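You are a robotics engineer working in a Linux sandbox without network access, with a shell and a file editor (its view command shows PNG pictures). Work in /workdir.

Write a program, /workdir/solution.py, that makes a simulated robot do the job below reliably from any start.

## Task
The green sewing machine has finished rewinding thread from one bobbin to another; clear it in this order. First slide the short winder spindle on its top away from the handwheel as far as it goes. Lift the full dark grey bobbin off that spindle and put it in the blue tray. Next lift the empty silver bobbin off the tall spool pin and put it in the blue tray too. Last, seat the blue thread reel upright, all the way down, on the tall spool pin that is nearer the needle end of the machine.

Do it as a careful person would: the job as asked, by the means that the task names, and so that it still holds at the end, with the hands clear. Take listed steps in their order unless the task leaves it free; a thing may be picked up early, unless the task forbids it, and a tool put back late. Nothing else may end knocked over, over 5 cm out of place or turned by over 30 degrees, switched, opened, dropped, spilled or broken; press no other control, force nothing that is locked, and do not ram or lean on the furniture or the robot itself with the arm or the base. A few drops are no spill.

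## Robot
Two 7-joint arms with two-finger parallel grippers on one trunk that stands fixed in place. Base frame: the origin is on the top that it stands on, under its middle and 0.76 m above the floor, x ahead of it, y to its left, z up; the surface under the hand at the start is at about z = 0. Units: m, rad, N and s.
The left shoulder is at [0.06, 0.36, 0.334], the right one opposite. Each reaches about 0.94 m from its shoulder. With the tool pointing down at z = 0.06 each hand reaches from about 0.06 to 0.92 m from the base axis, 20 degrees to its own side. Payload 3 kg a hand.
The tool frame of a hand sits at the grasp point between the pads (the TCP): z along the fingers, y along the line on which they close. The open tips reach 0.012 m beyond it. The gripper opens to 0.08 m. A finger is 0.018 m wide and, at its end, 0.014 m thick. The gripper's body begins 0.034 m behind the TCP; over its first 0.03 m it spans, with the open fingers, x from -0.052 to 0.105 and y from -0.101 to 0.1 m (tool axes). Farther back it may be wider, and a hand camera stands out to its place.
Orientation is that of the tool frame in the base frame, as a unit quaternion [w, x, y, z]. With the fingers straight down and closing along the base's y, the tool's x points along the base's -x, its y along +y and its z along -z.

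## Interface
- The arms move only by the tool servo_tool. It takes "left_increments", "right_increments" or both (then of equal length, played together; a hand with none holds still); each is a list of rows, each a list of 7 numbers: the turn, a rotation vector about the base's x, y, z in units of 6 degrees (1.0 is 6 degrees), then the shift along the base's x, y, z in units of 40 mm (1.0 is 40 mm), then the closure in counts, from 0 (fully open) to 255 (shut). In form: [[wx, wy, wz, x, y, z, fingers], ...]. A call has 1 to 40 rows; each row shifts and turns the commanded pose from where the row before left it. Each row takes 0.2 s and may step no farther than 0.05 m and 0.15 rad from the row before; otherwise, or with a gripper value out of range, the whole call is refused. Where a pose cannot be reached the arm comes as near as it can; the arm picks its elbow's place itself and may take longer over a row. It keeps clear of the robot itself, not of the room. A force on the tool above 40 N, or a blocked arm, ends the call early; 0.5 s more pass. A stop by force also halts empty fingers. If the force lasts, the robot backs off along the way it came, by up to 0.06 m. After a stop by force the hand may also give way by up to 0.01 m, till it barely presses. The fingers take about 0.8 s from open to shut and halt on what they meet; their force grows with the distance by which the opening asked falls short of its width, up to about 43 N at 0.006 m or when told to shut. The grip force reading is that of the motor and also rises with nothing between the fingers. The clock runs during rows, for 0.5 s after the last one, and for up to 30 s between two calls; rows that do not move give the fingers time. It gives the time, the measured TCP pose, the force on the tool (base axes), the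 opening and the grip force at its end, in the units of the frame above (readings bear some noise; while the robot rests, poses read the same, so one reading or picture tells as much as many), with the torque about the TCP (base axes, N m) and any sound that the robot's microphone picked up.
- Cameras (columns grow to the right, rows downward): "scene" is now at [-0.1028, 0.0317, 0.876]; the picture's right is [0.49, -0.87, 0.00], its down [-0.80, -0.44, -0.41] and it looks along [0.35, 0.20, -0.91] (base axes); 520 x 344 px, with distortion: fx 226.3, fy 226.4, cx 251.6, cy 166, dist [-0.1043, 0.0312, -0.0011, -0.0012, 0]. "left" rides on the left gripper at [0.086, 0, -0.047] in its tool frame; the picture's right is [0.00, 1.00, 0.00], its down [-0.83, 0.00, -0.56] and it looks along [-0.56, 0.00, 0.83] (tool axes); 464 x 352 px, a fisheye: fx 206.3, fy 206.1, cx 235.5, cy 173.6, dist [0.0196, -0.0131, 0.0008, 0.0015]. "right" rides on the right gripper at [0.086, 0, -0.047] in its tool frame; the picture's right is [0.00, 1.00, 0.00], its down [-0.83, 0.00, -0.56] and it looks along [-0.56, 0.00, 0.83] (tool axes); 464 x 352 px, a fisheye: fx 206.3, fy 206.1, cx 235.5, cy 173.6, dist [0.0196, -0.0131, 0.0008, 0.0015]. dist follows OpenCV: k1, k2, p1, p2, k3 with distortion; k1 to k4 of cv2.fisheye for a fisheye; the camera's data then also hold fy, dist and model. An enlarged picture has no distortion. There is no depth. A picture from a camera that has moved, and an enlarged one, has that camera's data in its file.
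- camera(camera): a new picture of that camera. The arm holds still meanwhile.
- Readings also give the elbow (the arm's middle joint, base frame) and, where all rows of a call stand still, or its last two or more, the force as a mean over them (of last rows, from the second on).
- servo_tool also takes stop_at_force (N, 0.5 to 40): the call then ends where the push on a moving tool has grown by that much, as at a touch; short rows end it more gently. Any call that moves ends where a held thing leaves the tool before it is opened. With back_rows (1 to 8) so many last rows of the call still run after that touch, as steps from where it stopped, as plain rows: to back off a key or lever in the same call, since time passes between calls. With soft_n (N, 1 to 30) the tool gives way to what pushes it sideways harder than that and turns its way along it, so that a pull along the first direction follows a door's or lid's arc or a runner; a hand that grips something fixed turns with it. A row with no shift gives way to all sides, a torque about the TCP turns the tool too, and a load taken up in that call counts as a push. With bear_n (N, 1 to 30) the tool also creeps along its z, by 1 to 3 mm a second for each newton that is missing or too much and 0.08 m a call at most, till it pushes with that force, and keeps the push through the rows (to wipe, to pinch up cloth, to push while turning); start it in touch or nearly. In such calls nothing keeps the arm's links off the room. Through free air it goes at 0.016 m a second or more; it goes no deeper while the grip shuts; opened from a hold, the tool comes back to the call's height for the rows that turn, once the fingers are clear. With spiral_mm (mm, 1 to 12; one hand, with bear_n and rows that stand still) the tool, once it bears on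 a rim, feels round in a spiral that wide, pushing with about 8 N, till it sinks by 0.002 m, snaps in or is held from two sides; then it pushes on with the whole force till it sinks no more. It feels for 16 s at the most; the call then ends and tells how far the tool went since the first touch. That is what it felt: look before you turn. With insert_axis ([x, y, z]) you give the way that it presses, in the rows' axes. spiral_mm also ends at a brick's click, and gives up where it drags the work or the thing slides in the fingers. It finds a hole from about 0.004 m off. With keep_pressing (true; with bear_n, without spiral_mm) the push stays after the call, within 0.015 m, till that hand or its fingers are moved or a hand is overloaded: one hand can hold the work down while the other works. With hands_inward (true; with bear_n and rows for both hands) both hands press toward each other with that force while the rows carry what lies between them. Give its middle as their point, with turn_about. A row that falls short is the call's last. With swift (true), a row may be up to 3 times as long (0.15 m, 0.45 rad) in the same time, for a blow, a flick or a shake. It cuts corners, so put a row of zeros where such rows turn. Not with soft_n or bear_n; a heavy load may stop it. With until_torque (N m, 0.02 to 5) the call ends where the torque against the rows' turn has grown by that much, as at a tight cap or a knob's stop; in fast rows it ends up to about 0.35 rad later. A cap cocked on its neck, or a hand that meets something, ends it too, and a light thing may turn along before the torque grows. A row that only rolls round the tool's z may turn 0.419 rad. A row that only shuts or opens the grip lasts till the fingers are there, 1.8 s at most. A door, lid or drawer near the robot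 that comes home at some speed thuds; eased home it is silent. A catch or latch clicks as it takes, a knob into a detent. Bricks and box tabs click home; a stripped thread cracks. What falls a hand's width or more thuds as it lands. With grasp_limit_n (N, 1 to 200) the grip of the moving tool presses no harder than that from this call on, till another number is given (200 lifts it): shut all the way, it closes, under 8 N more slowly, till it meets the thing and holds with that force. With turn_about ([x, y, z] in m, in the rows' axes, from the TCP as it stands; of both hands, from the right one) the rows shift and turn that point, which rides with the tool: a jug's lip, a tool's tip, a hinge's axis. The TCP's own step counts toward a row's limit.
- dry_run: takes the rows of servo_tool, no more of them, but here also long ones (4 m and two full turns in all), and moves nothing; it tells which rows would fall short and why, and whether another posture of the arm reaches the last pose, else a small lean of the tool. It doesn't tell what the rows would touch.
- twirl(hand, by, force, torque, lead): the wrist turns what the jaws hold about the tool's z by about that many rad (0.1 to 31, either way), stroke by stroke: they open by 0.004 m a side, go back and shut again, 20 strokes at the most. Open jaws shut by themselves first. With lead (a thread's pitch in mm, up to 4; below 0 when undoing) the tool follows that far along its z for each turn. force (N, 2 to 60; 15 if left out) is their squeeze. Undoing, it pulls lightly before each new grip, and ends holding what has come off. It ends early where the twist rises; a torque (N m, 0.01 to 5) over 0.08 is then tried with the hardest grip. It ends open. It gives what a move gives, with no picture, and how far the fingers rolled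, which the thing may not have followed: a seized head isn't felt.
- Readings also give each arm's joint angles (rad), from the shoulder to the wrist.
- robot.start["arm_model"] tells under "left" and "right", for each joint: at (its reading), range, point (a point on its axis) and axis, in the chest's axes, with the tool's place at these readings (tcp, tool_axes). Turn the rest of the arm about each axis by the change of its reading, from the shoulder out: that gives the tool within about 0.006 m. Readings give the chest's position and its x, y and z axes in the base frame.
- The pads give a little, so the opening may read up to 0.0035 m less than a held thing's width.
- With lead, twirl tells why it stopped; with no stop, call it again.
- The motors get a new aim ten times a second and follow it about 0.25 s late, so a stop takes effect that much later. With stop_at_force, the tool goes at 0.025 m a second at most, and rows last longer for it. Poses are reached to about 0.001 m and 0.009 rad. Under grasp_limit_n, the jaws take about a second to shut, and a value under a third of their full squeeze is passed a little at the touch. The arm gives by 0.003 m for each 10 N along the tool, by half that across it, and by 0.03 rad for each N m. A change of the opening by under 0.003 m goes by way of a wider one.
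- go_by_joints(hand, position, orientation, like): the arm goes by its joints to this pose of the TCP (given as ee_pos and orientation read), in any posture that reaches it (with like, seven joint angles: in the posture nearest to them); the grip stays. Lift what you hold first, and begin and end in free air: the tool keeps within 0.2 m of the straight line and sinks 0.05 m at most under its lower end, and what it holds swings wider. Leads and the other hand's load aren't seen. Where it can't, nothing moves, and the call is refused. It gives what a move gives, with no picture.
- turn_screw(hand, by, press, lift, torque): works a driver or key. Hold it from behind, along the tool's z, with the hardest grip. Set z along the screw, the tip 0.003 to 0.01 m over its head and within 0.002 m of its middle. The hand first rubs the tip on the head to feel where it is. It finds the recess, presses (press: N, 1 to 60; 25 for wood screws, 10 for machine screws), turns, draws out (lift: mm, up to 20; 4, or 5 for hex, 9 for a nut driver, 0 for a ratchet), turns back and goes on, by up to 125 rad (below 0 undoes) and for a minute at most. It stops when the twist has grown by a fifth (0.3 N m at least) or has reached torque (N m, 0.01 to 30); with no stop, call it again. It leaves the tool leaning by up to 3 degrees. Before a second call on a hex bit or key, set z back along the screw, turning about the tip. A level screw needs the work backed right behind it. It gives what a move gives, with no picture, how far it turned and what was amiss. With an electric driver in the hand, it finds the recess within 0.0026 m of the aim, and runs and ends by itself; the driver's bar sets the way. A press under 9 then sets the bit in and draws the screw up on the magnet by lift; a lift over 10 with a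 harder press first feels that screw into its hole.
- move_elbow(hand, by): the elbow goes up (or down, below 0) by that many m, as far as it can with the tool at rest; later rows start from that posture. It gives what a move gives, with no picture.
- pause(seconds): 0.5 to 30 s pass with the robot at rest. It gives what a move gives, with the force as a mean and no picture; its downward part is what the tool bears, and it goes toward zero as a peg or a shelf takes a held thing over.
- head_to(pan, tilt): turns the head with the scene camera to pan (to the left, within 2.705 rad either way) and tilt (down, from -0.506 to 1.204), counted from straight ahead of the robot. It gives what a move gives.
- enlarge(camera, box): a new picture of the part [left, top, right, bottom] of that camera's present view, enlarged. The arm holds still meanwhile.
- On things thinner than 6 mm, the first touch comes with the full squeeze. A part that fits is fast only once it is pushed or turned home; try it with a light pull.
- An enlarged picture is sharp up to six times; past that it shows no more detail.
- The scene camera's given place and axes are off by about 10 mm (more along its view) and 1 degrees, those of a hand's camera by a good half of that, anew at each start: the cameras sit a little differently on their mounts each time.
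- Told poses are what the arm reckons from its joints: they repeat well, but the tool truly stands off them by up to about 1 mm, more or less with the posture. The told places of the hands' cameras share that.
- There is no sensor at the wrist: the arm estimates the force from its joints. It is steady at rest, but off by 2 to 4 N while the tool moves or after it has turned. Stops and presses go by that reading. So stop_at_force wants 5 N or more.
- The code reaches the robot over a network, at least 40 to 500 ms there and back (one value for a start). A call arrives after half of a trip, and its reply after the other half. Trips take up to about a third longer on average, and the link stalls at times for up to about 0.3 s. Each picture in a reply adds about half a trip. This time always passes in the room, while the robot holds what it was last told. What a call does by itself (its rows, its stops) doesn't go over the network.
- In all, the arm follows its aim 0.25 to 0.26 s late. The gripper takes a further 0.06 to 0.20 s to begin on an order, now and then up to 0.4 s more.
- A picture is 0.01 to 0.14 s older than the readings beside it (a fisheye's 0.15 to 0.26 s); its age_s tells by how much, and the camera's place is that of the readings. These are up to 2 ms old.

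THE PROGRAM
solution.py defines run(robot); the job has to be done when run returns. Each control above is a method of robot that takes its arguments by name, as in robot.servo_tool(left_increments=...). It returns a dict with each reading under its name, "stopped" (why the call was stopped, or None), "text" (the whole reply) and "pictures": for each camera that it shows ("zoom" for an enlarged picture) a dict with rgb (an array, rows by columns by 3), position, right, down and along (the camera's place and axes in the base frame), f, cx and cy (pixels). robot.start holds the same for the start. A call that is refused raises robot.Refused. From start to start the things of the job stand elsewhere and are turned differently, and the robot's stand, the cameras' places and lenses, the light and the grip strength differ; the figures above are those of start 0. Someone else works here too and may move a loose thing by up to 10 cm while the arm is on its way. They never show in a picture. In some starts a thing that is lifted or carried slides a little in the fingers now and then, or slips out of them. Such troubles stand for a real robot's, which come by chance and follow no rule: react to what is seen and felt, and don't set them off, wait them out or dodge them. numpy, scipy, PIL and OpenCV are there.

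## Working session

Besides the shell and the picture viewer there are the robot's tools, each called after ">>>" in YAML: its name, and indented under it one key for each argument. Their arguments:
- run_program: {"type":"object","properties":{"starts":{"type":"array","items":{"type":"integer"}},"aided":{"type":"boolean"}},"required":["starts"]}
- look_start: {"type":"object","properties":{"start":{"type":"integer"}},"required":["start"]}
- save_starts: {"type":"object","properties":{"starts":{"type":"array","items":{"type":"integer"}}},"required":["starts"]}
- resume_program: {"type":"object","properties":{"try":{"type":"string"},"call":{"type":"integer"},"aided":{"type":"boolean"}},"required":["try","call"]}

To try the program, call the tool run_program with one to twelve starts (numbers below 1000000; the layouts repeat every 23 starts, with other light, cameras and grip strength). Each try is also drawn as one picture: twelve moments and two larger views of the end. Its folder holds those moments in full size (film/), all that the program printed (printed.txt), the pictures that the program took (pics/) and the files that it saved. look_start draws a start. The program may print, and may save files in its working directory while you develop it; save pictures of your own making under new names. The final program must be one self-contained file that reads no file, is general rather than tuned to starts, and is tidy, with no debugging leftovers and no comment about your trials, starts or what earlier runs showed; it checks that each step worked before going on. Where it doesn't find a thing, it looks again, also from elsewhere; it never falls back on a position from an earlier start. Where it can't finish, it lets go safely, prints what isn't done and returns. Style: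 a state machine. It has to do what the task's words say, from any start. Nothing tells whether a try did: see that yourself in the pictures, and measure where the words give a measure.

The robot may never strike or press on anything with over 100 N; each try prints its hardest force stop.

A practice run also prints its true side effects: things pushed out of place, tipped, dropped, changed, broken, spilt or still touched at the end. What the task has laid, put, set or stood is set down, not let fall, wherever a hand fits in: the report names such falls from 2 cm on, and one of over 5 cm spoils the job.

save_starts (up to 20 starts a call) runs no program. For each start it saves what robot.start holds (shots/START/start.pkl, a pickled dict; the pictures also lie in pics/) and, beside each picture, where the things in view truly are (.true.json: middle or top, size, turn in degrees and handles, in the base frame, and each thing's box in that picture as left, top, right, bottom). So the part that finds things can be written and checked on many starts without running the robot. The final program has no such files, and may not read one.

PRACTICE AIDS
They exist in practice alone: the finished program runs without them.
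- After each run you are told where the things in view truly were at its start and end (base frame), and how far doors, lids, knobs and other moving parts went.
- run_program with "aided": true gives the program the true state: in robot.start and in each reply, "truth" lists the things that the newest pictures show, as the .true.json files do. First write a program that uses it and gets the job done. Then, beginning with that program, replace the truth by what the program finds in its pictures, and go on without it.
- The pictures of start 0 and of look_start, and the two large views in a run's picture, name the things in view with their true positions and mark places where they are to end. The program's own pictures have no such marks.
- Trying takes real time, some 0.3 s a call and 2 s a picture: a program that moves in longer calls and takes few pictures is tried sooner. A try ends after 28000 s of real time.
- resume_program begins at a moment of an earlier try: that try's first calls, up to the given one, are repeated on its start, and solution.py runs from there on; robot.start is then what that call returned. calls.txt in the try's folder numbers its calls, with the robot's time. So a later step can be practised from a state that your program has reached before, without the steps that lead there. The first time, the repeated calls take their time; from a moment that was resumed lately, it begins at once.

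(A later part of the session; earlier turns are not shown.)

>>> run_program:
  starts: [46,47,48,49,50,51,52,53,54,55]

```text
start 46: the program ran to its end; ended at 484 s after 322 calls; force stops 0; side effects: bobbin grey was dropped, not set down; bobbin bare was dropped, not set down; picture: runs/039_start46/film.png
truly, at the start (base frame, m): bobbin middle [0.362, 0.179, 0.287], turned 0.0 degrees; blue bobbin tray top [0.23, 0.02, 0.003], turned 85.0 degrees; empty bobbin middle [0.39, 0.352, 0.285], turned 0.0 degrees; thread reel middle [-0.037, 0.205, 0.028], turned 20.0 degrees; green sewing machine left spool pin top [0.39, 0.352, 0.279], turned -90.0 degrees; green sewing machine carry grip middle [0.368, 0.288, 0.28], turned to -0.0 degrees (shut 0.0, open 90.0); green sewing machine handwheel middle [0.37, 0.137, 0.218], turned to -0.0 degrees (shut 0.0, open 360.0); green sewing machine tension dial middle [0.315, 0.383, 0.228], turned to 60.0 degrees (shut 0.0, open 180.0); green sewing machine stitch length slider middle [0.314, 0.229, 0.223], slid to 0.022 (shut 0.0, open 0.033)
truly, at the end (base frame, m): green sewing machine bobbin winder middle [0.362, 0.19, 0.278], slid to 0.0 (shut 0.0, open 0.011); bobbin middle [0.245, 0.0, 0.01], turned 152.0 degrees; blue bobbin tray top [0.23, 0.019, 0.003], turned 85.0 degrees; empty bobbin middle [0.23, 0.037, 0.01], turned -28.0 degrees; thread reel middle [-0.037, 0.205, 0.028], turned 20.0 degrees; green sewing machine left spool pin top [0.39, 0.352, 0.279], turned -90.0 degrees; green sewing machine presser foot lever middle [0.433, 0.442, 0.151], turned to 69.8 degrees (shut 0.0, open 70.0); lid middle [0.565, 0.64, 0.069], turned -90.0 degrees; green sewing machine tension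 dial middle [0.315, 0.383, 0.228], turned to 60.0 degrees (shut 0.0, open 180.0); green sewing machine carry grip middle [0.368, 0.288, 0.28], turned to -0.0 degrees (shut 0.0, open 90.0); thread cone middle [0.485, 0.67, 0.048], turned 0.0 degrees; button jar middle [0.565, 0.64, 0.037], turned -90.0 degrees
truly, parts that move: green sewing machine carry grip turns from 0 (shut) to 90 (open) degrees: -0 at the start, -0 to -0 on the way, -0 at the end; green sewing machine handwheel turns from 0 (shut) to 360 (open) degrees: -0 at the start, -0 to -0 on the way, 0 at the end; green sewing machine tension dial turns from 0 (shut) to 180 (open) degrees: 60 at the start, 60 to 60 on the way, 60 at the end; green sewing machine stitch length slider slides from 0 (shut) to 33 (open) mm: 22 at the start, 22 to 22 on the way, 22 at the end; green sewing machine stitch dial turns from 0 (shut) to 250 (open) degrees: 0 at the start, 0 to 0 on the way, 0 at the end; green sewing machine reverse lever slides from 0 (shut) to 12 (open) mm: -0 at the start, -0 to -0 on the way, -0 at the end; green sewing machine bobbin cover slides from 0 (shut) to 27 (open) mm: 0 at the start, 0 to 0 on the way, 0 at the end; green sewing machine bobbin winder slides from 0 (shut) to 11 (open) mm: 11 at the start, -0 to 11 on the way, 0 at the end
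INJECT full bobbin [0.349 0.102 0.316] [-0.011 -0.027 -0.022]
stow_bobbin: the full bobbin is no longer between the fingers
retrieve_bobbin: no clear way to the full bobbin
retrieve_bobbin: no clear way to the full bobbin
INJECT empty bobbin [0.359 0.044 0.284] [-0.029 -0.029 -0.043]
stow_bobbin: the empty bobbin is no longer between the fingers
not done: seat the thread reel on its spool pin

start 47: the program ran to its end; ended at 516 s after 368 calls; force stops 0; side effects: bobbin bare was dropped, not set down; bobbin grey was dropped, not set down; picture: runs/039_start47/film.png
truly, at the start (base frame, m): bobbin middle [0.362, 0.179, 0.287], turned 0.0 degrees; blue bobbin tray top [0.23, 0.02, 0.003], turned 85.0 degrees; empty bobbin middle [0.39, 0.352, 0.285], turned 0.0 degrees; thread reel middle [0.312, 0.087, 0.028], turned 102.0 degrees; green sewing machine left spool pin top [0.39, 0.352, 0.279], turned -90.0 degrees; green sewing machine carry grip middle [0.368, 0.288, 0.28], turned to -0.0 degrees (shut 0.0, open 90.0); green sewing machine tension dial middle [0.315, 0.383, 0.228], turned to 60.0 degrees (shut 0.0, open 180.0); green sewing machine handwheel middle [0.37, 0.137, 0.218], turned to -0.0 degrees (shut 0.0, open 360.0)
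truly, at the end (base frame, m): bobbin middle [0.232, 0.055, 0.01], turned -18.0 degrees; blue bobbin tray top [0.23, 0.02, 0.003], turned 85.0 degrees; empty bobbin middle [0.571, -0.068, 0.006], turned -170.0 degrees; thread reel middle [0.312, 0.088, 0.028], turned 102.0 degrees; green sewing machine left spool pin top [0.39, 0.352, 0.279], turned -90.0 degrees; green sewing machine presser foot lever middle [0.433, 0.442, 0.151], turned to 69.8 degrees (shut 0.0, open 70.0); lid middle [0.565, 0.64, 0.069], turned -90.0 degrees; green sewing machine tension dial middle [0.315, 0.383, 0.228], turned to 60.0 degrees (shut 0.0, open 180.0); green sewing machine carry grip middle [0.368, 0.288, 0.28], turned to -0.0 degrees (shut 0.0, open 90.0); thread cone middle [0.485, 0.67, 0.048], turned 0.0 degrees; button jar middle [0.565, 0.64, 0.037], turned -90.0 degrees; green sewing machine presser foot middle [0.36, 0.444, 0.111], slid to 0.007 (shut 0.0, open 0.007)
truly, parts that move: green sewing machine carry grip turns from 0 (shut) to 90 (open) degrees: -0 at the start, -0 to -0 on the way, -0 at the end; green sewing machine tension dial turns from 0 (shut) to 180 (open) degrees: 60 at the start, 60 to 60 on the way, 60 at the end; green sewing machine handwheel turns from 0 (shut) to 360 (open) degrees: -0 at the start, -0 to -0 on the way, 0 at the end; green sewing machine presser foot slides from 0 (shut) to 7 (open) mm: 7 at the start, 7 to 7 on the way, 7 at the end; green sewing machine stitch length slider slides from 0 (shut) to 33 (open) mm: 22 at the start, 22 to 22 on the way, 22 at the end; green sewing machine stitch dial turns from 0 (shut) to 250 (open) degrees: 0 at the start, 0 to 0 on the way, 0 at the end; green sewing machine reverse lever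 slides from 0 (shut) to 12 (open) mm: -0 at the start, -0 to -0 on the way, -0 at the end; green sewing machine bobbin cover slides from 0 (shut) to 27 (open) mm: 0 at the start, 0 to 0 on the way, 0 at the end
INJECT full bobbin [0.33  0.075 0.298] [-0.017 -0.027 -0.023]
stow_bobbin: the full bobbin is no longer between the fingers
INJECT empty bobbin [0.363 0.155 0.366] [-0.002 -0.024 -0.024]
stow_bobbin: the empty bobbin is no longer between the fingers
retrieve_bobbin: no clear way to the empty bobbin
retrieve_bobbin: no clear way to the empty bobbin
retrieve_bobbin: no clear way to the empty bobbin
retrieve_bobbin: no clear way to the empty bobbin
retrieve_bobbin: no clear way to the empty bobbin
the empty bobbin can't be picked up
not done: put the empty bobbin in the tray
not done: seat the thread reel on its spool pin

start 48: the program ran to its end; ended at 574 s after 334 calls; force stops 0; side effects: bobbin bare on the floor; bobbin grey was dropped, not set down; bobbin bare was dropped, not set down; picture: runs/039_start48/film.png
truly, at the start (base frame, m): bobbin middle [0.362, 0.129, 0.287], turned 0.0 degrees; blue bobbin tray top [0.23, -0.03, 0.003], turned 85.0 degrees; empty bobbin middle [0.39, 0.302, 0.285], turned 0.0 degrees; thread reel middle [0.243, 0.238, 0.028], turned -73.0 degrees; green sewing machine left spool pin top [0.39, 0.302, 0.279], turned -90.0 degrees; green sewing machine carry grip middle [0.368, 0.238, 0.28], turned to -0.0 degrees (shut 0.0, open 90.0); green sewing machine handwheel middle [0.37, 0.087, 0.218], turned to -0.0 degrees (shut 0.0, open 360.0); green sewing machine stitch length slider middle [0.314, 0.179, 0.223], slid to 0.022 (shut 0.0, open 0.033); green sewing machine tension dial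 middle [0.315, 0.333, 0.228], turned to 60.0 degrees (shut 0.0, open 180.0)
truly, at the end (base frame, m): green sewing machine bobbin winder middle [0.362, 0.14, 0.278], slid to 0.0 (shut 0.0, open 0.011); bobbin middle [0.346, 0.048, 0.006], turned -3.0 degrees; blue bobbin tray top [0.23, -0.03, 0.003], turned 85.0 degrees; thread reel middle [0.243, 0.238, 0.028], turned -73.0 degrees; green sewing machine left spool pin top [0.39, 0.302, 0.279], turned -90.0 degrees; lid middle [0.565, 0.59, 0.069], turned -90.0 degrees; green sewing machine presser foot lever middle [0.433, 0.392, 0.151], turned to 69.8 degrees (shut 0.0, open 70.0); thread cone middle [0.485, 0.62, 0.048], turned 0.0 degrees; button jar middle [0.565, 0.59, 0.037], turned -90.0 degrees; green sewing machine tension dial middle [0.316, 0.333, 0.228], turned to 60.0 degrees (shut 0.0, open 180.0); green sewing machine carry grip middle [0.368, 0.238, 0.28], turned to -0.0 degrees (shut 0.0, open 90.0); thread reel middle [0.545, 0.71, 0.028], turned 0.0 degrees
truly, parts that move: green sewing machine carry grip turns from 0 (shut) to 90 (open) degrees: -0 at the start, -0 to -0 on the way, -0 at the end; green sewing machine handwheel turns from 0 (shut) to 360 (open) degrees: -0 at the start, -0 to -0 on the way, -0 at the end; green sewing machine stitch length slider slides from 0 (shut) to 33 (open) mm: 22 at the start, 22 to 22 on the way, 22 at the end; green sewing machine tension dial turns from 0 (shut) to 180 (open) degrees: 60 at the start, 60 to 60 on the way, 60 at the end; green sewing machine presser foot lever turns from 0 (shut) to 70 (open) degrees: 70 at the start, 69.8 to 70 on the way, 69.8 at the end; green sewing machine stitch dial turns from 0 (shut) to 250 (open)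 degrees: 0 at the start, 0 to 0 on the way, 0 at the end; green sewing machine presser foot slides from 0 (shut) to 7 (open) mm: 7 at the start, 7 to 7 on the way, 7 at the end; green sewing machine bobbin cover slides from 0 (shut) to 27 (open) mm: 0 at the start, 0 to 0 on the way, 0 at the end
INJECT full bobbin [0.348 0.056 0.319] [-0.01  -0.025 -0.021]
stow_bobbin: the full bobbin is no longer between the fingers
retrieve_bobbin: no clear way to the full bobbin
retrieve_bobbin: no clear way to the full bobbin
retrieve_bobbin: no clear way to the full bobbin
retrieve_bobbin: no clear way to the full bobbin
retrieve_bobbin: no clear way to the full bobbin
the full bobbin can't be picked up
INJECT empty bobbin [0.403 0.12  0.389] [-0.008 -0.044 -0.04 ]
stow_bobbin: the empty bobbin is no longer between the fingers
retrieve_bobbin: no clear way to the empty bobbin
retrieve_bobbin: no clear way to the empty bobbin
retrieve_bobbin: no clear way to the empty bobbin
retrieve_bobbin: no clear way to the empty bobbin
retrieve_bobbin: no clear way to the empty bobbin
the empty bobbin can't be picked up
not done: put the full bobbin in the tray
not done: put the empty bobbin in the tray
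not done: seat the thread reel on its spool pin

start 49: the program ran to its end; ended at 780 s after 502 calls; force stops 0; side effects: bobbin grey tipped; bobbin grey was dropped, not set down; bobbin bare was dropped, not set down; picture: runs/039_start49/film.png
truly, at the start (base frame, m): bobbin middle [0.312, 0.229, 0.287], turned 0.0 degrees; blue bobbin tray top [0.18, 0.07, 0.003], turned 85.0 degrees; empty bobbin middle [0.34, 0.402, 0.285], turned 0.0 degrees; thread reel middle [0.017, 0.162, 0.028], turned -81.0 degrees; green sewing machine left spool pin top [0.34, 0.402, 0.279], turned -90.0 degrees; green sewing machine carry grip middle [0.318, 0.338, 0.28], turned to -0.0 degrees (shut 0.0, open 90.0); green sewing machine handwheel middle [0.32, 0.187, 0.218], turned to -0.0 degrees (shut 0.0, open 360.0); green sewing machine tension dial middle [0.265, 0.433, 0.228], turned to 60.0 degrees (shut 0.0, open 180.0); green sewing machine stitch length slider middle [0.264, 0.279, 0.223], slid to 0.022 (shut 0.0, open 0.033)
truly, at the end (base frame, m): green sewing machine bobbin winder middle [0.312, 0.24, 0.278], slid to 0.0 (shut 0.0, open 0.011); bobbin middle [0.316, 0.026, 0.009], turned -60.0 degrees; blue bobbin tray top [0.18, 0.07, 0.003], turned 85.0 degrees; empty bobbin middle [0.195, 0.05, 0.01], turned -2.0 degrees; thread reel middle [0.017, 0.162, 0.028], turned -81.0 degrees; green sewing machine left spool pin top [0.34, 0.402, 0.279], turned -90.0 degrees; green sewing machine presser foot lever middle [0.383, 0.492, 0.151], turned to 69.8 degrees (shut 0.0, open 70.0); green sewing machine carry grip middle [0.318, 0.338, 0.28], turned to -0.0 degrees (shut 0.0, open 90.0); lid middle [0.515, 0.69, 0.069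], turned -90.0 degrees; green sewing machine tension dial middle [0.266, 0.433, 0.228], turned to 60.0 degrees (shut 0.0, open 180.0); button jar middle [0.515, 0.69, 0.037], turned -90.0 degrees
truly, parts that move: green sewing machine carry grip turns from 0 (shut) to 90 (open) degrees: -0 at the start, -0 to -0 on the way, -0 at the end; green sewing machine handwheel turns from 0 (shut) to 360 (open) degrees: -0 at the start, -0 to -0 on the way, -0 at the end; green sewing machine tension dial turns from 0 (shut) to 180 (open) degrees: 60 at the start, 60 to 60 on the way, 60 at the end; green sewing machine stitch length slider slides from 0 (shut) to 33 (open) mm: 22 at the start, 22 to 22 on the way, 22 at the end; green sewing machine stitch dial turns from 0 (shut) to 250 (open) degrees: 0 at the start, 0 to 0 on the way, 0 at the end; green sewing machine reverse lever slides from 0 (shut) to 12 (open) mm: -0 at the start, -0 to -0 on the way, -0 at the end; green sewing machine bobbin cover slides from 0 (shut) to 27 (open) mm: 0 at the start, 0 to 0 on the way, 0 at the end; green sewing machine bobbin winder slides from 0 (shut) to 11 (open) mm: 11 at the start, -0 to 11 on the way, 0 at the end
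INJECT full bobbin [0.313 0.185 0.341] [-0.004 -0.028 -0.02 ]
stow_bobbin: the full bobbin is no longer between the fingers
retrieve_bobbin: no clear way to the full bobbin
retrieve_bobbin: no clear way to the full bobbin
retrieve_bobbin: no clear way to the full bobbin
retrieve_bobbin: no clear way to the full bobbin
retrieve_bobbin: no clear way to the full bobbin
the full bobbin can't be picked up
INJECT empty bobbin [0.426 0.266 0.374] [ 0.01  -0.053 -0.013]
stow_bobbin: the empty bobbin is no longer between the fingers
not done: put the full bobbin in the tray
not done: seat the thread reel on its spool pin

start 50: the program ran to its end; ended at 541 s after 327 calls; force stops 0; side effects: bobbin bare was dropped, not set down; bobbin grey was dropped, not set down; picture: runs/039_start50/film.png
truly, at the start (base frame, m): green sewing machine bobbin winder middle [0.362, 0.179, 0.278], slid to 0.011 (shut 0.0, open 0.011); bobbin middle [0.362, 0.179, 0.287], turned 0.0 degrees; blue bobbin tray top [0.23, 0.02, 0.003], turned 85.0 degrees; empty bobbin middle [0.39, 0.352, 0.285], turned 0.0 degrees; thread reel middle [0.356, 0.073, 0.028], turned -147.0 degrees; green sewing machine left spool pin top [0.39, 0.352, 0.279], turned -90.0 degrees; green sewing machine tension dial middle [0.315, 0.383, 0.228], turned to 60.0 degrees (shut 0.0, open 180.0); green sewing machine carry grip middle [0.368, 0.288, 0.28], turned to -0.0 degrees (shut 0.0, open 90.0); green sewing machine handwheel middle [0.37, 0.137, 0.218], turned to -0.0 degrees (shut 0.0, open 360.0); green sewing machine presser foot lever middle [0.433, 0.442, 0.151], turned to 70.0 degrees (shut 0.0, open 70.0); green sewing machine stitch length slider middle [0.314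, 0.229, 0.223], slid to 0.022 (shut 0.0, open 0.033); green sewing machine presser foot middle [0.36, 0.444, 0.111], slid to 0.007 (shut 0.0, open 0.007)
truly, at the end (base frame, m): bobbin middle [0.231, 0.049, 0.01], turned 68.0 degrees; blue bobbin tray top [0.231, 0.021, 0.003], turned 85.0 degrees; empty bobbin middle [0.245, 0.0, 0.01], turned -28.0 degrees; thread reel middle [0.161, 0.16, 0.028], turned -114.0 degrees; green sewing machine left spool pin top [0.39, 0.352, 0.279], turned -90.0 degrees; green sewing machine presser foot lever middle [0.433, 0.442, 0.151], turned to 69.8 degrees (shut 0.0, open 70.0); lid middle [0.565, 0.64, 0.069], turned -90.0 degrees; green sewing machine tension dial middle [0.316, 0.383, 0.228], turned to 60.0 degrees (shut 0.0, open 180.0); green sewing machine carry grip middle [0.368, 0.288, 0.28], turned to -0.0 degrees (shut 0.0, open 90.0); thread cone middle [0.485, 0.67, 0.048], turned 0.0 degrees; button jar middle [0.565, 0.64, 0.037], turned -90.0 degrees; green sewing machine presser foot middle [0.36, 0.444, 0.111], slid to 0.007 (shut 0.0, open 0.007)
truly, parts that move: green sewing machine bobbin winder slides from 0 (shut) to 11 (open) mm: 11 at the start, -0 to 11 on the way, 0 at the end; green sewing machine tension dial turns from 0 (shut) to 180 (open) degrees: 60 at the start, 60 to 60 on the way, 60 at the end; green sewing machine carry grip turns from 0 (shut) to 90 (open) degrees: -0 at the start, -0 to -0 on the way, -0 at the end; green sewing machine handwheel turns from 0 (shut) to 360 (open) degrees: -0 at the start, -0 to -0 on the way, 0 at the end; green sewing machine presser foot lever turns from 0 (shut) to 70 (open) degrees: 70 at the start, 69.8 to 70 on the way, 69.8 at the end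; green sewing machine stitch length slider slides from 0 (shut) to 33 (open) mm: 22 at the start, 22 to 22 on the way, 22 at the end; green sewing machine presser foot slides from 0 (shut) to 7 (open) mm: 7 at the start, 7 to 7 on the way, 7 at the end; green sewing machine stitch dial turns from 0 (shut) to 250 (open) degrees: 0 at the start, 0 to 0 on the way, 0 at the end
INJECT full bobbin [0.297 0.019 0.236] [-0.017 -0.018 -0.024]
stow_bobbin: the full bobbin is no longer between the fingers
INJECT empty bobbin [0.356 0.025 0.236] [-0.041 -0.027 -0.035]
stow_bobbin: the empty bobbin is no longer between the fingers
not done: seat the thread reel on its spool pin

start 51: the program ran to its end; ended at 379 s after 306 calls; force stops 0; side effects: bobbin grey tipped; bobbin bare tipped; bobbin bare was dropped, not set down; bobbin grey was dropped, not set down; picture: runs/039_start51/film.png
truly, at the start (base frame, m): bobbin middle [0.362, 0.129, 0.287], turned 0.0 degrees; blue bobbin tray top [0.23, -0.03, 0.003], turned 85.0 degrees; empty bobbin middle [0.39, 0.302, 0.285], turned 0.0 degrees; thread reel middle [0.252, 0.097, 0.028], turned -129.0 degrees; green sewing machine left spool pin top [0.39, 0.302, 0.279], turned -90.0 degrees; green sewing machine handwheel middle [0.37, 0.087, 0.218], turned to -0.0 degrees (shut 0.0, open 360.0); green sewing machine carry grip middle [0.368, 0.238, 0.28], turned to -0.0 degrees (shut 0.0, open 90.0); green sewing machine take-up lever middle [0.315, 0.408, 0.246], slid to 0.0 (shut 0.0, open 0.04); green sewing machine stitch length slider middle [0.314, 0.179, 0.223], slid to 0.022 (shut 0.0, open 0.033); green sewing machine tension dial middle [0.315, 0.333, 0.228], turned to 60.0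 degrees (shut 0.0, open 180.0); green sewing machine plug middle [0.578, -0.08, 0.1], turned -90.0 degrees
truly, at the end (base frame, m): green sewing machine bobbin winder middle [0.362, 0.14, 0.278], slid to 0.0 (shut 0.0, open 0.011); bobbin middle [0.232, -0.061, 0.01], turned 140.0 degrees; blue bobbin tray top [0.23, -0.03, 0.003], turned 85.0 degrees; empty bobbin middle [0.457, 0.256, 0.009], turned 66.0 degrees; thread reel middle [0.252, 0.097, 0.028], turned -129.0 degrees; green sewing machine left spool pin top [0.39, 0.302, 0.279], turned -90.0 degrees; green sewing machine take-up lever middle [0.315, 0.408, 0.245], slid to 0.0003 (shut 0.0, open 0.04); lid middle [0.565, 0.59, 0.069], turned -90.0 degrees; green sewing machine presser foot lever middle [0.433, 0.392, 0.151], turned to 69.9 degrees (shut 0.0, open 70.0); thread cone middle [0.485, 0.62, 0.048], turned 0.0 degrees; button jar middle [0.565, 0.59, 0.037], turned -90.0 degrees; green sewing machine tension dial middle [0.315, 0.333, 0.228], turned to 60.0 degrees (shut 0.0, open 180.0); green sewing machine run button middle [0.318, 0.333, 0.203], slid to -0.0 (shut 0.0, open 0.003); green sewing machine carry grip middle [0.368, 0.238, 0.28], turned to -0.0 degrees (shut 0.0, open 90.0); thread reel middle [0.545, 0.71, 0.028], turned 0.0 degrees
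truly, parts that move: green sewing machine handwheel turns from 0 (shut) to 360 (open) degrees: -0 at the start, -0 to -0 on the way, 0 at the end; green sewing machine carry grip turns from 0 (shut) to 90 (open) degrees: -0 at the start, -0 to -0 on the way, -0 at the end; green sewing machine take-up lever slides from 0 (shut) to 40 (open) mm: 0 at the start, 0 to 0.3 on the way, 0.3 at the end; green sewing machine stitch length slider slides from 0 (shut) to 33 (open) mm: 22 at the start, 22 to 22 on the way, 22 at the end; green sewing machine tension dial turns from 0 (shut) to 180 (open) degrees: 60 at the start, 60 to 60 on the way, 60 at the end; green sewing machine presser foot lever turns from 0 (shut) to 70 (open) degrees: 70 at the start, 69.9 to 70 on the way, 69.9 at the end; green sewing machine stitch dial turns from 0 (shut) to 250 (open) degrees: 0 at the start, 0 to 0 on the way, 0 at the end; green sewing machine bobbin cover slides from 0 (shut) to 27 (open) mm: 0 at the start, 0 to 0 on the way, 0 at the end
INJECT full bobbin [ 0.27  -0.055  0.203] [-0.023 -0.017 -0.028]
stow_bobbin: the full bobbin is no longer between the fingers
lift_bobbin: the empty bobbin is no longer between the fingers
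the empty bobbin is not to be seen
not done: put the empty bobbin in the tray
not done: seat the thread reel on its spool pin

start 52: the program ran to its end; ended at 555 s after 313 calls; force stops 0; side effects: bobbin grey was dropped, not set down; bobbin bare was dropped, not set down; picture: runs/039_start52/film.png
truly, at the start (base frame, m): bobbin middle [0.362, 0.129, 0.287], turned 0.0 degrees; blue bobbin tray top [0.23, -0.03, 0.003], turned 85.0 degrees; empty bobbin middle [0.39, 0.302, 0.285], turned 0.0 degrees; thread reel middle [0.191, 0.078, 0.028], turned 143.0 degrees; green sewing machine left spool pin top [0.39, 0.302, 0.279], turned -90.0 degrees; green sewing machine handwheel middle [0.37, 0.087, 0.218], turned to -0.0 degrees (shut 0.0, open 360.0); green sewing machine carry grip middle [0.368, 0.238, 0.28], turned to -0.0 degrees (shut 0.0, open 90.0); green sewing machine stitch length slider middle [0.314, 0.179, 0.223], slid to 0.022 (shut 0.0, open 0.033); green sewing machine tension dial middle [0.315, 0.333, 0.228], turned to 60.0 degrees (shut 0.0, open 180.0)
truly, at the end (base frame, m): green sewing machine bobbin winder middle [0.362, 0.14, 0.278], slid to 0.0 (shut 0.0, open 0.011); bobbin middle [0.348, 0.061, 0.006], turned -4.0 degrees; blue bobbin tray top [0.23, -0.03, 0.003], turned 85.0 degrees; empty bobbin middle [0.513, 0.056, 0.006], turned -26.0 degrees; thread reel middle [0.191, 0.078, 0.028], turned 143.0 degrees; green sewing machine left spool pin top [0.39, 0.302, 0.279], turned -90.0 degrees; lid middle [0.565, 0.59, 0.069], turned -90.0 degrees; green sewing machine presser foot lever middle [0.433, 0.392, 0.151], turned to 69.8 degrees (shut 0.0, open 70.0); thread cone middle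 [0.485, 0.62, 0.048], turned 0.0 degrees; button jar middle [0.565, 0.59, 0.037], turned -90.0 degrees; green sewing machine tension dial middle [0.316, 0.333, 0.228], turned to 60.0 degrees (shut 0.0, open 180.0); green sewing machine carry grip middle [0.368, 0.238, 0.28], turned to -0.0 degrees (shut 0.0, open 90.0); thread reel middle [0.545, 0.71, 0.028], turned 0.0 degrees
truly, parts that move: green sewing machine handwheel turns from 0 (shut) to 360 (open) degrees: -0 at the start, -0 to -0 on the way, 0 at the end; green sewing machine carry grip turns from 0 (shut) to 90 (open) degrees: -0 at the start, -0 to -0 on the way, -0 at the end; green sewing machine stitch length slider slides from 0 (shut) to 33 (open) mm: 22 at the start, 22 to 22 on the way, 22 at the end; green sewing machine tension dial turns from 0 (shut) to 180 (open) degrees: 60 at the start, 60 to 60 on the way, 60 at the end; green sewing machine presser foot lever turns from 0 (shut) to 70 (open) degrees: 70 at the start, 69.8 to 70 on the way, 69.8 at the end; green sewing machine stitch dial turns from 0 (shut) to 250 (open) degrees: 0 at the start, 0 to 0 on the way, 0 at the end; green sewing machine reverse lever slides from 0 (shut) to 12 (open) mm: -0 at the start, -0 to -0 on the way, -0 at the end; green sewing machine bobbin cover slides from 0 (shut) to 27 (open) mm: 0 at the start, 0 to 0 on the way, 0 at the end
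INJECT full bobbin [0.349 0.067 0.328] [-0.011 -0.027 -0.021]
stow_bobbin: the full bobbin is no longer between the fingers
retrieve_bobbin: no clear way to the full bobbin
retrieve_bobbin: no clear way to the full bobbin
retrieve_bobbin: no clear way to the full bobbin
retrieve_bobbin: no clear way to the full bobbin
retrieve_bobbin: no clear way to the full bobbin
the full bobbin can't be picked up
INJECT empty bobbin [0.456 0.118 0.328] [-0.004 -0.047 -0.021]
stow_bobbin: the empty bobbin is no longer between the fingers
retrieve_bobbin: no clear way to the empty bobbin
retrieve_bobbin: no clear way to the empty bobbin
retrieve_bobbin: no clear way to the empty bobbin
retrieve_bobbin: no clear way to the empty bobbin
retrieve_bobbin: no clear way to the empty bobbin
the empty bobbin can't be picked up
not done: put the full bobbin in the tray
not done: put the empty bobbin in the tray
not done: seat the thread reel on its spool pin

start 53: the program ran to its end; ended at 348 s after 227 calls; force stops 0; side effects: none; picture: runs/039_start53/film.png
truly, at the start (base frame, m): bobbin middle [0.362, 0.229, 0.287], turned 0.0 degrees; blue bobbin tray top [0.23, 0.07, 0.003], turned 85.0 degrees; empty bobbin middle [0.39, 0.402, 0.285], turned 0.0 degrees; thread reel middle [0.203, 0.194, 0.028], turned -51.0 degrees; green sewing machine left spool pin top [0.39, 0.402, 0.279], turned -90.0 degrees; green sewing machine carry grip middle [0.368, 0.338, 0.28], turned to -0.0 degrees (shut 0.0, open 90.0); green sewing machine tension dial middle [0.315, 0.433, 0.228], turned to 60.0 degrees (shut 0.0, open 180.0); green sewing machine handwheel middle [0.37, 0.187, 0.218], turned to -0.0 degrees (shut 0.0, open 360.0)
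truly, at the end (base frame, m): bobbin middle [0.237, 0.055, 0.01], turned 85.0 degrees; blue bobbin tray top [0.23, 0.07, 0.003], turned 85.0 degrees; empty bobbin middle [0.218, 0.09, 0.01], turned -81.0 degrees; thread reel middle [0.203, 0.194, 0.028], turned -51.0 degrees; green sewing machine left spool pin top [0.39, 0.402, 0.279], turned -90.0 degrees; green sewing machine presser foot lever middle [0.433, 0.492, 0.151], turned to 69.8 degrees (shut 0.0, open 70.0); green sewing machine carry grip middle [0.368, 0.338, 0.28], turned to -0.0 degrees (shut 0.0, open 90.0); green sewing machine tension dial middle [0.316, 0.433, 0.228], turned to 60.0 degrees (shut 0.0, open 180.0); lid middle [0.565, 0.69, 0.069], turned -90.0 degrees; green sewing machine presser foot middle [0.36, 0.494, 0.111], slid to 0.007 (shut 0.0, open 0.007); button jar middle [0.565, 0.69, 0.037], turned -90.0 degrees; thread cone middle [0.485, 0.72, 0.048], turned 0.0 degrees; green sewing machine winder shaft middle [0.362, 0.24, 0.283], turned to -5.4 degrees (shut 0.0, open 360.0); green sewing machine middle [0.367, 0.386, 0.172], turned -90.0 degrees
truly, parts that move: green sewing machine carry grip turns from 0 (shut) to 90 (open) degrees: -0 at the start, -0 to -0 on the way, -0 at the end; green sewing machine tension dial turns from 0 (shut) to 180 (open) degrees: 60 at the start, 60 to 60 on the way, 60 at the end; green sewing machine handwheel turns from 0 (shut) to 360 (open) degrees: -0 at the start, -0 to -0 on the way, 0 at the end; green sewing machine presser foot slides from 0 (shut) to 7 (open) mm: 7 at the start, 7 to 7 on the way, 7 at the end; green sewing machine stitch length slider slides from 0 (shut) to 33 (open) mm: 22 at the start, 22 to 22 on the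 way, 22 at the end; green sewing machine stitch dial turns from 0 (shut) to 250 (open) degrees: 0 at the start, 0 to 0 on the way, 0 at the end; green sewing machine reverse lever slides from 0 (shut) to 12 (open) mm: -0 at the start, -0 to -0 on the way, -0 at the end; green sewing machine bobbin cover slides from 0 (shut) to 27 (open) mm: 0 at the start, 0 to 0 on the way, -0 at the end
INJECT full bobbin [0.248 0.05  0.06 ] [0. 0. 0.]
stow_bobbin: the full bobbin is no longer between the fingers
INJECT empty bobbin [0.31  0.049 0.203] [-0.042 -0.023 -0.036]
stow_bobbin: the empty bobbin is no longer between the fingers
not done: seat the thread reel on its spool pin

start 54: the program ran to its end; ended at 602 s after 489 calls; force stops 0; side effects: bobbin grey tipped; bobbin grey was dropped, not set down; bobbin bare was dropped, not set down; picture: runs/039_start54/film.png
truly, at the start (base frame, m): bobbin middle [0.362, 0.129, 0.287], turned 0.0 degrees; blue bobbin tray top [0.23, -0.03, 0.003], turned 85.0 degrees; empty bobbin middle [0.39, 0.302, 0.285], turned 0.0 degrees; thread reel middle [0.086, 0.093, 0.028], turned -35.0 degrees; green sewing machine left spool pin top [0.39, 0.302, 0.279], turned -90.0 degrees; green sewing machine handwheel middle [0.37, 0.087, 0.218], turned to -0.0 degrees (shut 0.0, open 360.0); green sewing machine carry grip middle [0.368, 0.238, 0.28], turned to -0.0 degrees (shut 0.0, open 90.0); green sewing machine stitch length slider middle [0.314, 0.179, 0.223], slid to 0.022 (shut 0.0, open 0.033); green sewing machine tension dial middle [0.315, 0.333, 0.228], turned to 60.0 degrees (shut 0.0, open 180.0)
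truly, at the end (base frame, m): green sewing machine bobbin winder middle [0.362, 0.14, 0.278], slid to 0.0 (shut 0.0, open 0.011); bobbin middle [0.394, 0.062, 0.009], turned -145.0 degrees; blue bobbin tray top [0.23, -0.03, 0.003], turned 85.0 degrees; empty bobbin middle [0.243, -0.047, 0.01], turned -82.0 degrees; thread reel middle [0.086, 0.093, 0.028], turned -35.0 degrees; green sewing machine left spool pin top [0.39, 0.302, 0.279], turned -90.0 degrees; lid middle [0.565, 0.59, 0.069], turned -90.0 degrees; green sewing machine presser foot lever middle [0.433, 0.392, 0.151], turned to 69.8 degrees (shut 0.0, open 70.0); thread cone middle [0.485, 0.62, 0.048], turned 0.0 degrees; button jar middle [0.565, 0.59, 0.037], turned -90.0 degrees; green sewing machine tension dial middle [0.316, 0.333, 0.228], turned to 60.0 degrees (shut 0.0, open 180.0); green sewing machine carry grip middle [0.368, 0.238, 0.28], turned to -0.0 degrees (shut 0.0, open 90.0); thread reel middle [0.545, 0.71, 0.028], turned 0.0 degrees
truly, parts that move: green sewing machine handwheel turns from 0 (shut) to 360 (open) degrees: -0 at the start, -0 to -0 on the way, 0 at the end; green sewing machine carry grip turns from 0 (shut) to 90 (open) degrees: -0 at the start, -0 to -0 on the way, -0 at the end; green sewing machine stitch length slider slides from 0 (shut) to 33 (open) mm: 22 at the start, 22 to 22 on the way, 22 at the end; green sewing machine tension dial turns from 0 (shut) to 180 (open) degrees: 60 at the start, 60 to 60 on the way, 60 at the end; green sewing machine presser foot lever turns from 0 (shut) to 70 (open) degrees: 70 at the start, 69.8 to 70 on the way, 69.8 at the end; green sewing machine stitch dial turns from 0 (shut) to 250 (open) degrees: 0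 at the start, 0 to 0 on the way, 0 at the end; green sewing machine presser foot slides from 0 (shut) to 7 (open) mm: 7 at the start, 7 to 7 on the way, 7 at the end; green sewing machine reverse lever slides from 0 (shut) to 12 (open) mm: -0 at the start, -0 to -0 on the way, -0 at the end
INJECT full bobbin [ 0.226 -0.079  0.153] [-0.001  0.015  0.012]
stow_bobbin: the full bobbin is no longer between the fingers
the full bobbin is not to be seen
INJECT empty bobbin [0.462 0.129 0.325] [-0.001 -0.056 -0.023]
stow_bobbin: the empty bobbin is no longer between the fingers
not done: put the full bobbin in the tray
not done: seat the thread reel on its spool pin

start 55: the program ran to its end; ended at 665 s after 419 calls; force stops 0; side effects: bobbin grey tipped; bobbin grey was dropped, not set down; picture: runs/039_start55/film.png
truly, at the start (base frame, m): bobbin middle [0.362, 0.279, 0.287], turned 0.0 degrees; blue bobbin tray top [0.23, 0.12, 0.003], turned 85.0 degrees; empty bobbin middle [0.39, 0.452, 0.285], turned 0.0 degrees; thread reel middle [0.044, 0.129, 0.028], turned -27.0 degrees; green sewing machine left spool pin top [0.39, 0.452, 0.279], turned -90.0 degrees; green sewing machine carry grip middle [0.368, 0.388, 0.28], turned to -0.0 degrees (shut 0.0, open 90.0); green sewing machine tension dial middle [0.315, 0.483, 0.228], turned to 60.0 degrees (shut 0.0, open 180.0); green sewing machine winder shaft middle [0.362, 0.279, 0.283], turned to 0.0 degrees (shut 0.0, open 360.0); green sewing machine stitch length slider middle [0.314, 0.329, 0.223], slid to 0.022 (shut 0.0, open 0.033); green sewing machine handwheel middle [0.37, 0.237, 0.218], turned to -0.0 degrees (shut 0.0, open 360.0); green sewing machine presser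 foot lever middle [0.433, 0.542, 0.151], turned to 70.0 degrees (shut 0.0, open 70.0); green sewing machine middle [0.367, 0.436, 0.172], turned -90.0 degrees; green sewing machine plug middle [0.578, 0.07, 0.1], turned -90.0 degrees; iron plug middle [0.578, -0.07, 0.1], turned -90.0 degrees
truly, at the end (base frame, m): bobbin middle [0.417, 0.071, 0.006], turned 179.0 degrees; blue bobbin tray top [0.23, 0.12, 0.003], turned 85.0 degrees; empty bobbin middle [0.39, 0.452, 0.285], turned 0.0 degrees; thread reel middle [0.044, 0.129, 0.028], turned -27.0 degrees; green sewing machine left spool pin top [0.39, 0.452, 0.279], turned -90.0 degrees; green sewing machine carry grip middle [0.368, 0.388, 0.28], turned to -0.0 degrees (shut 0.0, open 90.0); green sewing machine tension dial middle [0.316, 0.483, 0.228], turned to 60.0 degrees (shut 0.0, open 180.0); green sewing machine winder shaft middle [0.362, 0.29, 0.283], turned to -25.5 degrees (shut 0.0, open 360.0); green sewing machine presser foot middle [0.36, 0.544, 0.111], slid to 0.007 (shut 0.0, open 0.007); lid middle [0.565, 0.74, 0.069], turned -90.0 degrees; green sewing machine middle [0.367, 0.436, 0.172], turned -90.0 degrees; green sewing machine stitch length slider middle [0.314, 0.329, 0.223], slid to 0.022 (shut 0.0, open 0.033); green sewing machine feed dog middle [0.352, 0.542, 0.074], slid to 0.0 (shut -0.003, open 0.003)
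truly, parts that move: green sewing machine carry grip turns from 0 (shut) to 90 (open) degrees: -0 at the start, -0 to -0 on the way, -0 at the end; green sewing machine tension dial turns from 0 (shut) to 180 (open) degrees: 60 at the start, 60 to 60 on the way, 60 at the end; green sewing machine winder shaft turns from 0 (shut) to 360 (open) degrees: 0 at the start, -25.5 to 4.8 on the way, -25.5 at the end; green sewing machine stitch length slider slides from 0 (shut) to 33 (open) mm: 22 at the start, 22 to 22 on the way, 22 at the end; green sewing machine handwheel turns from 0 (shut) to 360 (open) degrees: -0 at the start, -0 to -0 on the way, 0 at the end; green sewing machine presser foot lever turns from 0 (shut) to 70 (open) degrees: 70 at the start, 69.8 to 70 on the way, 69.8 at the end; green sewing machine presser foot slides from 0 (shut) to 7 (open) mm: 7 at the start, 7 to 7 on the way, 7 at the end; green sewing machine stitch dial turns from 0 (shut) to 250 (open) degrees: 0 at the start, 0 to 0 on the way, 0 at the end
INJECT full bobbin [0.28  0.094 0.201] [-0.027 -0.016 -0.028]
stow_bobbin: the full bobbin is no longer between the fingers
search_bobbin: the machine is not to be seen
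search_bobbin: the machine is not to be seen
search_bobbin: the machine is not to be seen
search_bobbin: the machine is not to be seen
search_bobbin: the machine is not to be seen
search_bobbin: the machine is not to be seen
search_bobbin: the machine is not to be seen
search_bobbin: the machine is not to be seen
search_bobbin: the machine is not to be seen
not done: put the full bobbin in the tray
not done: put the empty bobbin in the tray
not done: seat the thread reel on its spool pin
```

```bash
cd /workdir; grep -n "" runs/039_start51/log.txt | grep -v "shows_windows -> False\|find_bobbin -> None" | sed -n 18,62p | cut -c1-250; ls runs/039_start51 | grep look_from
```

```text
18:    p11 find_bobbin -> [0.3616 0.1397 0.281 ] [0.91] 1.1s
19:    p11 find_felt -> [0.3951 0.1772 0.279 ] [0.91] 0.2s
20:## done: slide the winder spindle to its stop
21:[57.5] call 39 lift_bobbin w0.0195/0.08
22:[63.0] call 40 stow_bobbin w0.0195/0.08
23:## INJECT full bobbin [ 0.27  -0.055  0.203] [-0.023 -0.017 -0.028]
24:    servo_tool t 68.1 at [0.2474, -0.0711, 0.1763] F [0.3, 2.2, -0.4] w 0.0274 stopped None {'heard': 'thud'}
25:## stow_bobbin: the full bobbin is no longer between the fingers
26:[70.3] call 44 regroup w0.0/0.08
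27:[75.3] call 47 survey w0.01/0.08
28:    p12 find_machine -> [0.3488 0.2834 0.23  ] [] 0.0s
29:  [86.0] approach left [0.3938 0.2834 0.46  ] yaw 0 lean 34.0 room 0.103 [-0.91 -0.48  0.86  2.    0.27  2.07 -0.16]
30:    p13 find_deck -> (0.3877 0.3005 -0.0) [0.79] 0.6s
31:    p14 find_tray -> (0.2289 -0.0294 -4.7) [1.0] 0.6s
32:    p15 find_reel -> [0.2515 0.0985 0.028 ] [0. 0. 1.] [0.98] 0.6s
33:[88.9] call 59 take_bobbin w0.01/0.08
34:  [98.7] approach left [0.3595 0.133  0.298 ] yaw -90 lean 40.0 room 0.036 [-0.27 -0.49  1.01  2.24 -0.15  1.61 -0.95]
35:    p16 find_bobbin -> [0.3615 0.1405 0.281 ] [0.4] 1.4s
36:    p17 find_bobbin -> [0.3621 0.1416 0.281 ] [0.41] 1.2s
37:[118.5] call 75 search_bobbin w0.0144/0.08
38:  [123.2] approach left [ 0.2244 -0.0842  0.15  ] yaw -95 lean 40.0 room 0.035 [ 0.64  0.55  0.73  1.94 -0.5   1.53 -0.01]
39:    p18 find_tray -> (0.2288 -0.0291 -4.7) [1.0] 0.7s
40:    p19 tray_contents -> 720 points [] 0.0s
41:## done: put the full bobbin in the tray
42:[123.2] call 81 take_bobbin w0.0144/0.08
43:  [131.7] approach left [0.3877 0.3005 0.296 ] yaw -0 lean 40.0 room 0.015 [ 0.06 -0.22  0.06  2.18  0.09  1.88  0.11]
44:    p20 find_bobbin -> [0.3891 0.3017 0.279 ] [0.6] 1.0s
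45:    p21 find_bobbin -> [0.3892 0.3018 0.279 ] [0.64] 1.5s
46:[145.4] call 94 lift_bobbin w0.0192/0.08
47:    servo_tool t 149.5 at [0.3891, 0.3021, 0.376] F [-3.5, 0.8, -1.7] w 0.0 stopped stopped in row 17 (left hand): the held thing left the tool; the commanded pose is now the measured one {'heard': 'thud'}
48:## lift_bobbin: the empty bobbin is no longer between the fingers
49:[149.5] call 95 regroup w0.0/0.08
50:[153.6] call 98 survey w0.01/0.08
51:    p22 find_machine -> [0.3485 0.2839 0.23  ] [] 0.0s
52:  [162.5] approach left [0.3935 0.2839 0.46  ] yaw 0 lean 34.0 room 0.103 [-0.91 -0.49  0.86  2.    0.27  2.07 -0.17]
53:    p23 find_deck -> (0.3875 0.3003 0.0) [0.82] 1.0s
54:    p24 find_tray -> (0.2288 -0.0290 -4.8) [1.0] 0.7s
55:    p25 find_reel -> [0.2514 0.0987 0.028 ] [0. 0. 1.] [0.98] 0.7s
56:[165.7] call 109 take_bobbin w0.01/0.08
57:  [174.5] approach left [0.3875 0.3003 0.296 ] yaw 0 lean 40.0 room 0.015 [-0.94 -0.41  0.95  2.17  0.24  1.93 -0.16]
58:    p26 find_bobbin -> [0.3873 0.3014 0.279 ] [0.42] 1.5s
60:[194.3] call 124 search_bobbin w0.0155/0.08
61:  [202.0] approach left [ 0.2432 -0.0821  0.15  ] yaw -75 lean 40.0 room 0.072 [ 0.45  0.66  0.85  1.88 -0.43  1.57  0.24]
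62:    p28 find_tray -> (0.2287 -0.0290 -4.8) [1.0] 1.2s
63:    p29 tray_contents -> 726 points [] 0.0s
p009_look_from.pkl
p010_look_from.pkl
p016_look_from.pkl
p017_look_from.pkl
p020_look_from.pkl
p021_look_from.pkl
p026_look_from.pkl
p027_look_from.pkl
```

```bash
cd /workdir; printf 'def run(robot):\n    robot.pause(seconds=2)\n' > solution.py; grep -B3 -A1 "bobbin is no longer" runs/036_start3/log.txt | cut -c1-260; ls runs/039_start51/film; sed -n 88,97p runs/039_start51/calls.txt
```

```text
[115.6] call 74 lift_bobbin w0.0192/0.08
[119.8] call 75 stow_bobbin w0.0192/0.08
    go_by_joints t 124.8 at [0.2971, 0.0584, 0.2165] F [0.4, 4.6, -2.8] w 0.0 stopped stopped (left hand): the held thing left the tool; the commanded pose is now the measured one {'heard': 'thud, thud, thud, thud', 'stopped (left hand)': 'the held thing left 
## stow_bobbin: the empty bobbin is no longer between the fingers
[124.8] call 78 regroup w0.0/0.08
00_0s.png
01_21s.png
02_45s.png
03_63s.png
04_83s.png
05_109s.png
06_144s.png
07_179s.png
08_216s.png
09_255s.png
10_313s.png
11_379s.png
88 133.9 s enlarge
89 136.0 s servo_tool
90 139.5 s servo_tool
91 139.6 s enlarge
92 142.2 s servo_tool
93 143.8 s servo_tool
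94 145.4 s servo_tool
95 149.5 s servo_tool
96 150.9 s servo_tool
97 151.0 s dry_run
```

>>> resume_program:
  try: "038_start303"
  call: 88

```text
start 303: the program ran to its end; ended at 140 s after 1 calls; force stops 0; side effects: bobbin bare tipped; bobbin bare was dropped, not set down; picture: runs/040_start303/film.png
truly, at the start (base frame, m): bobbin middle [0.362, 0.179, 0.287], turned 0.0 degrees; blue bobbin tray top [0.23, 0.02, 0.003], turned 85.0 degrees; empty bobbin middle [0.39, 0.352, 0.285], turned 0.0 degrees; thread reel middle [0.356, 0.073, 0.028], turned -147.0 degrees; green sewing machine left spool pin top [0.39, 0.352, 0.279], turned -90.0 degrees; green sewing machine carry grip middle [0.368, 0.288, 0.28], turned to -0.0 degrees (shut 0.0, open 90.0); green sewing machine tension dial middle [0.315, 0.383, 0.228], turned to 60.0 degrees (shut 0.0, open 180.0); green sewing machine run button middle [0.318, 0.383, 0.203], slid to -0.0 (shut 0.0, open 0.003); green sewing machine handwheel middle [0.37, 0.137, 0.218], turned to -0.0 degrees (shut 0.0, open 360.0); green sewing machine stitch length slider middle [0.314, 0.229, 0.223], slid to 0.022 (shut 0.0, open 0.033); green sewing machine middle [0.367, 0.336, 0.172], turned -90.0 degrees
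truly, at the end (base frame, m): bobbin middle [0.243, 0.0, 0.01], turned 103.0 degrees; blue bobbin tray top [0.23, 0.02, 0.003], turned 85.0 degrees; empty bobbin middle [0.377, 0.061, 0.006], turned 22.0 degrees; thread reel middle [0.356, 0.073, 0.028], turned -147.0 degrees; green sewing machine left spool pin top [0.39, 0.352, 0.279], turned -90.0 degrees; green sewing machine handwheel middle [0.37, 0.137, 0.218], turned to 0.0 degrees (shut 0.0, open 360.0); green sewing machine winder shaft middle [0.362, 0.19, 0.283], turned to -9.9 degrees (shut 0.0, open 360.0); green sewing machine stitch length slider middle [0.314, 0.229, 0.223], slid to 0.022 (shut 0.0, open 0.033); green sewing machine reverse lever middle [0.309, 0.168, 0.102], slid to -0.0 (shut 0.0, open 0.012); green sewing machine stitch dial middle [0.31, 0.224, 0.135], turned to 0.0 degrees (shut 0.0, open 250.0); bobbin middle [0.215, -0.005, 0.01], turned 0.0 degrees; bobbin tray middle [0.23, 0.02, 0.011], turned 85.0 degrees; green sewing machine power switch middle [0.337, 0.136, 0.032], slid to 0.0 (shut 0.0, open 0.008); green sewing machine carry grip middle [0.368, 0.288, 0.28], turned to -0.0 degrees (shut 0.0, open 90.0); green sewing machine middle [0.367, 0.336, 0.172], turned -90.0 degrees; green machine cord middle [0.467, 0.0, 0.015]
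truly, parts that move: green sewing machine carry grip turns from 0 (shut) to 90 (open) degrees: -0 at the start, -0 to -0 on the way, -0 at the end; green sewing machine tension dial turns from 0 (shut) to 180 (open) degrees: 60 at the start, 60 to 60 on the way, 60 at the end; green sewing machine run button slides from 0 (shut) to 3 (open) mm: -0 at the start, -0 to -0 on the way, -0 at the end; green sewing machine handwheel turns from 0 (shut) to 360 (open) degrees: -0 at the start, -0 to -0 on the way, 0 at the end; green sewing machine stitch length slider slides from 0 (shut) to 33 (open) mm: 22 at the start, 22 to 22 on the way, 22 at the end; green sewing machine stitch dial turns from 0 (shut) to 250 (open) degrees: 0 at the start, 0 to 0 on the way, 0 at the end; green sewing machine reverse lever slides from 0 (shut) to 12 (open) mm: -0 at the start, -0 to -0 on the way, -0 at the end; green sewing machine bobbin cover slides from 0 (shut) to 27 (open) mm: 0 at the start, 0 to 0 on the way, 0 at the end
```

```bash
cd /workdir; grep -n "^\[\|^##\|heard" runs/039_start53/log.txt | cut -c1-200; grep -n "^\[\|^##" runs/038_start202/log.txt | cut -c1-200
```

```text
1:[0.0] call 0 survey w0.0799/0.0799
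11:[31.3] call 21 slide_winder w0.0298/0.0799
15:    servo_tool t 54.4 at [0.3626, 0.2404, 0.298] F [-0.6, -1.5, 0.4] w 0.0197 stopped touch {'heard': 'click'}
18:## done: slide the winder spindle to its stop
19:[54.4] call 36 lift_bobbin w0.0197/0.0799
20:[60.2] call 37 stow_bobbin w0.0197/0.0799
27:## INJECT full bobbin [0.248 0.05  0.06 ] [0. 0. 0.]
28:## stow_bobbin: the full bobbin is no longer between the fingers
29:[77.7] call 49 regroup w0.0/0.0799
30:[82.7] call 52 survey w0.0101/0.0799
36:[99.8] call 65 take_bobbin w0.0101/0.0799
40:[129.5] call 81 search_bobbin w0.0146/0.0799
44:## done: put the full bobbin in the tray
45:[134.3] call 87 take_bobbin w0.0146/0.0799
49:[155.1] call 101 lift_bobbin w0.0194/0.0799
50:[159.1] call 102 stow_bobbin w0.0194/0.0799
51:## INJECT empty bobbin [0.31  0.049 0.203] [-0.042 -0.023 -0.036]
52:    servo_tool t 165.6 at [0.2685, 0.026, 0.1677] F [2.4, 3.5, -0.8] w 0.0274 stopped None {'heard': 'thud'}
53:## stow_bobbin: the empty bobbin is no longer between the fingers
54:[167.4] call 107 regroup w0.0/0.0799
55:[172.8] call 110 survey w0.0101/0.0799
61:[187.5] call 122 take_bobbin w0.0101/0.0799
66:[220.3] call 139 search_bobbin w0.0156/0.0799
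104:[268.9] call 182 retrieve_bobbin w0.0156/0.0799
111:[308.6] call 202 stow_bobbin w0.0156/0.0182
122:## done: put the empty bobbin in the tray
123:[348.2] call 227 withdraw w0.0156/0.0264
124:## not done: seat the thread reel on its spool pin
1:[0.0] call 0 survey w0.0801/0.0801
11:[29.2] call 21 slide_winder w0.0301/0.0801
18:## done: slide the winder spindle to its stop
19:[48.0] call 36 lift_bobbin w0.0196/0.0801
20:[52.8] call 37 stow_bobbin w0.0196/0.0801
31:## done: put the full bobbin in the tray
32:[77.5] call 57 take_bobbin w0.0255/0.0801
36:[94.3] call 70 lift_bobbin w0.0194/0.0801
37:[98.2] call 71 stow_bobbin w0.0194/0.0801
48:## done: put the empty bobbin in the tray
49:[124.4] call 93 take_reel w0.0262/0.0801
55:## take_reel: the thread reel is no longer between the fingers
56:[154.2] call 111 regroup w0.0/0.0801
57:[159.8] call 114 survey w0.01/0.0801
64:[178.2] call 129 take_reel w0.01/0.0801
69:[206.8] call 144 seat_reel w0.0265/0.0801
74:[238.4] call 161 press_reel_home w0.0466/0.0801
77:## done: seat the thread reel on its spool pin
78:[241.9] call 166 withdraw w0.0466/0.0801
```

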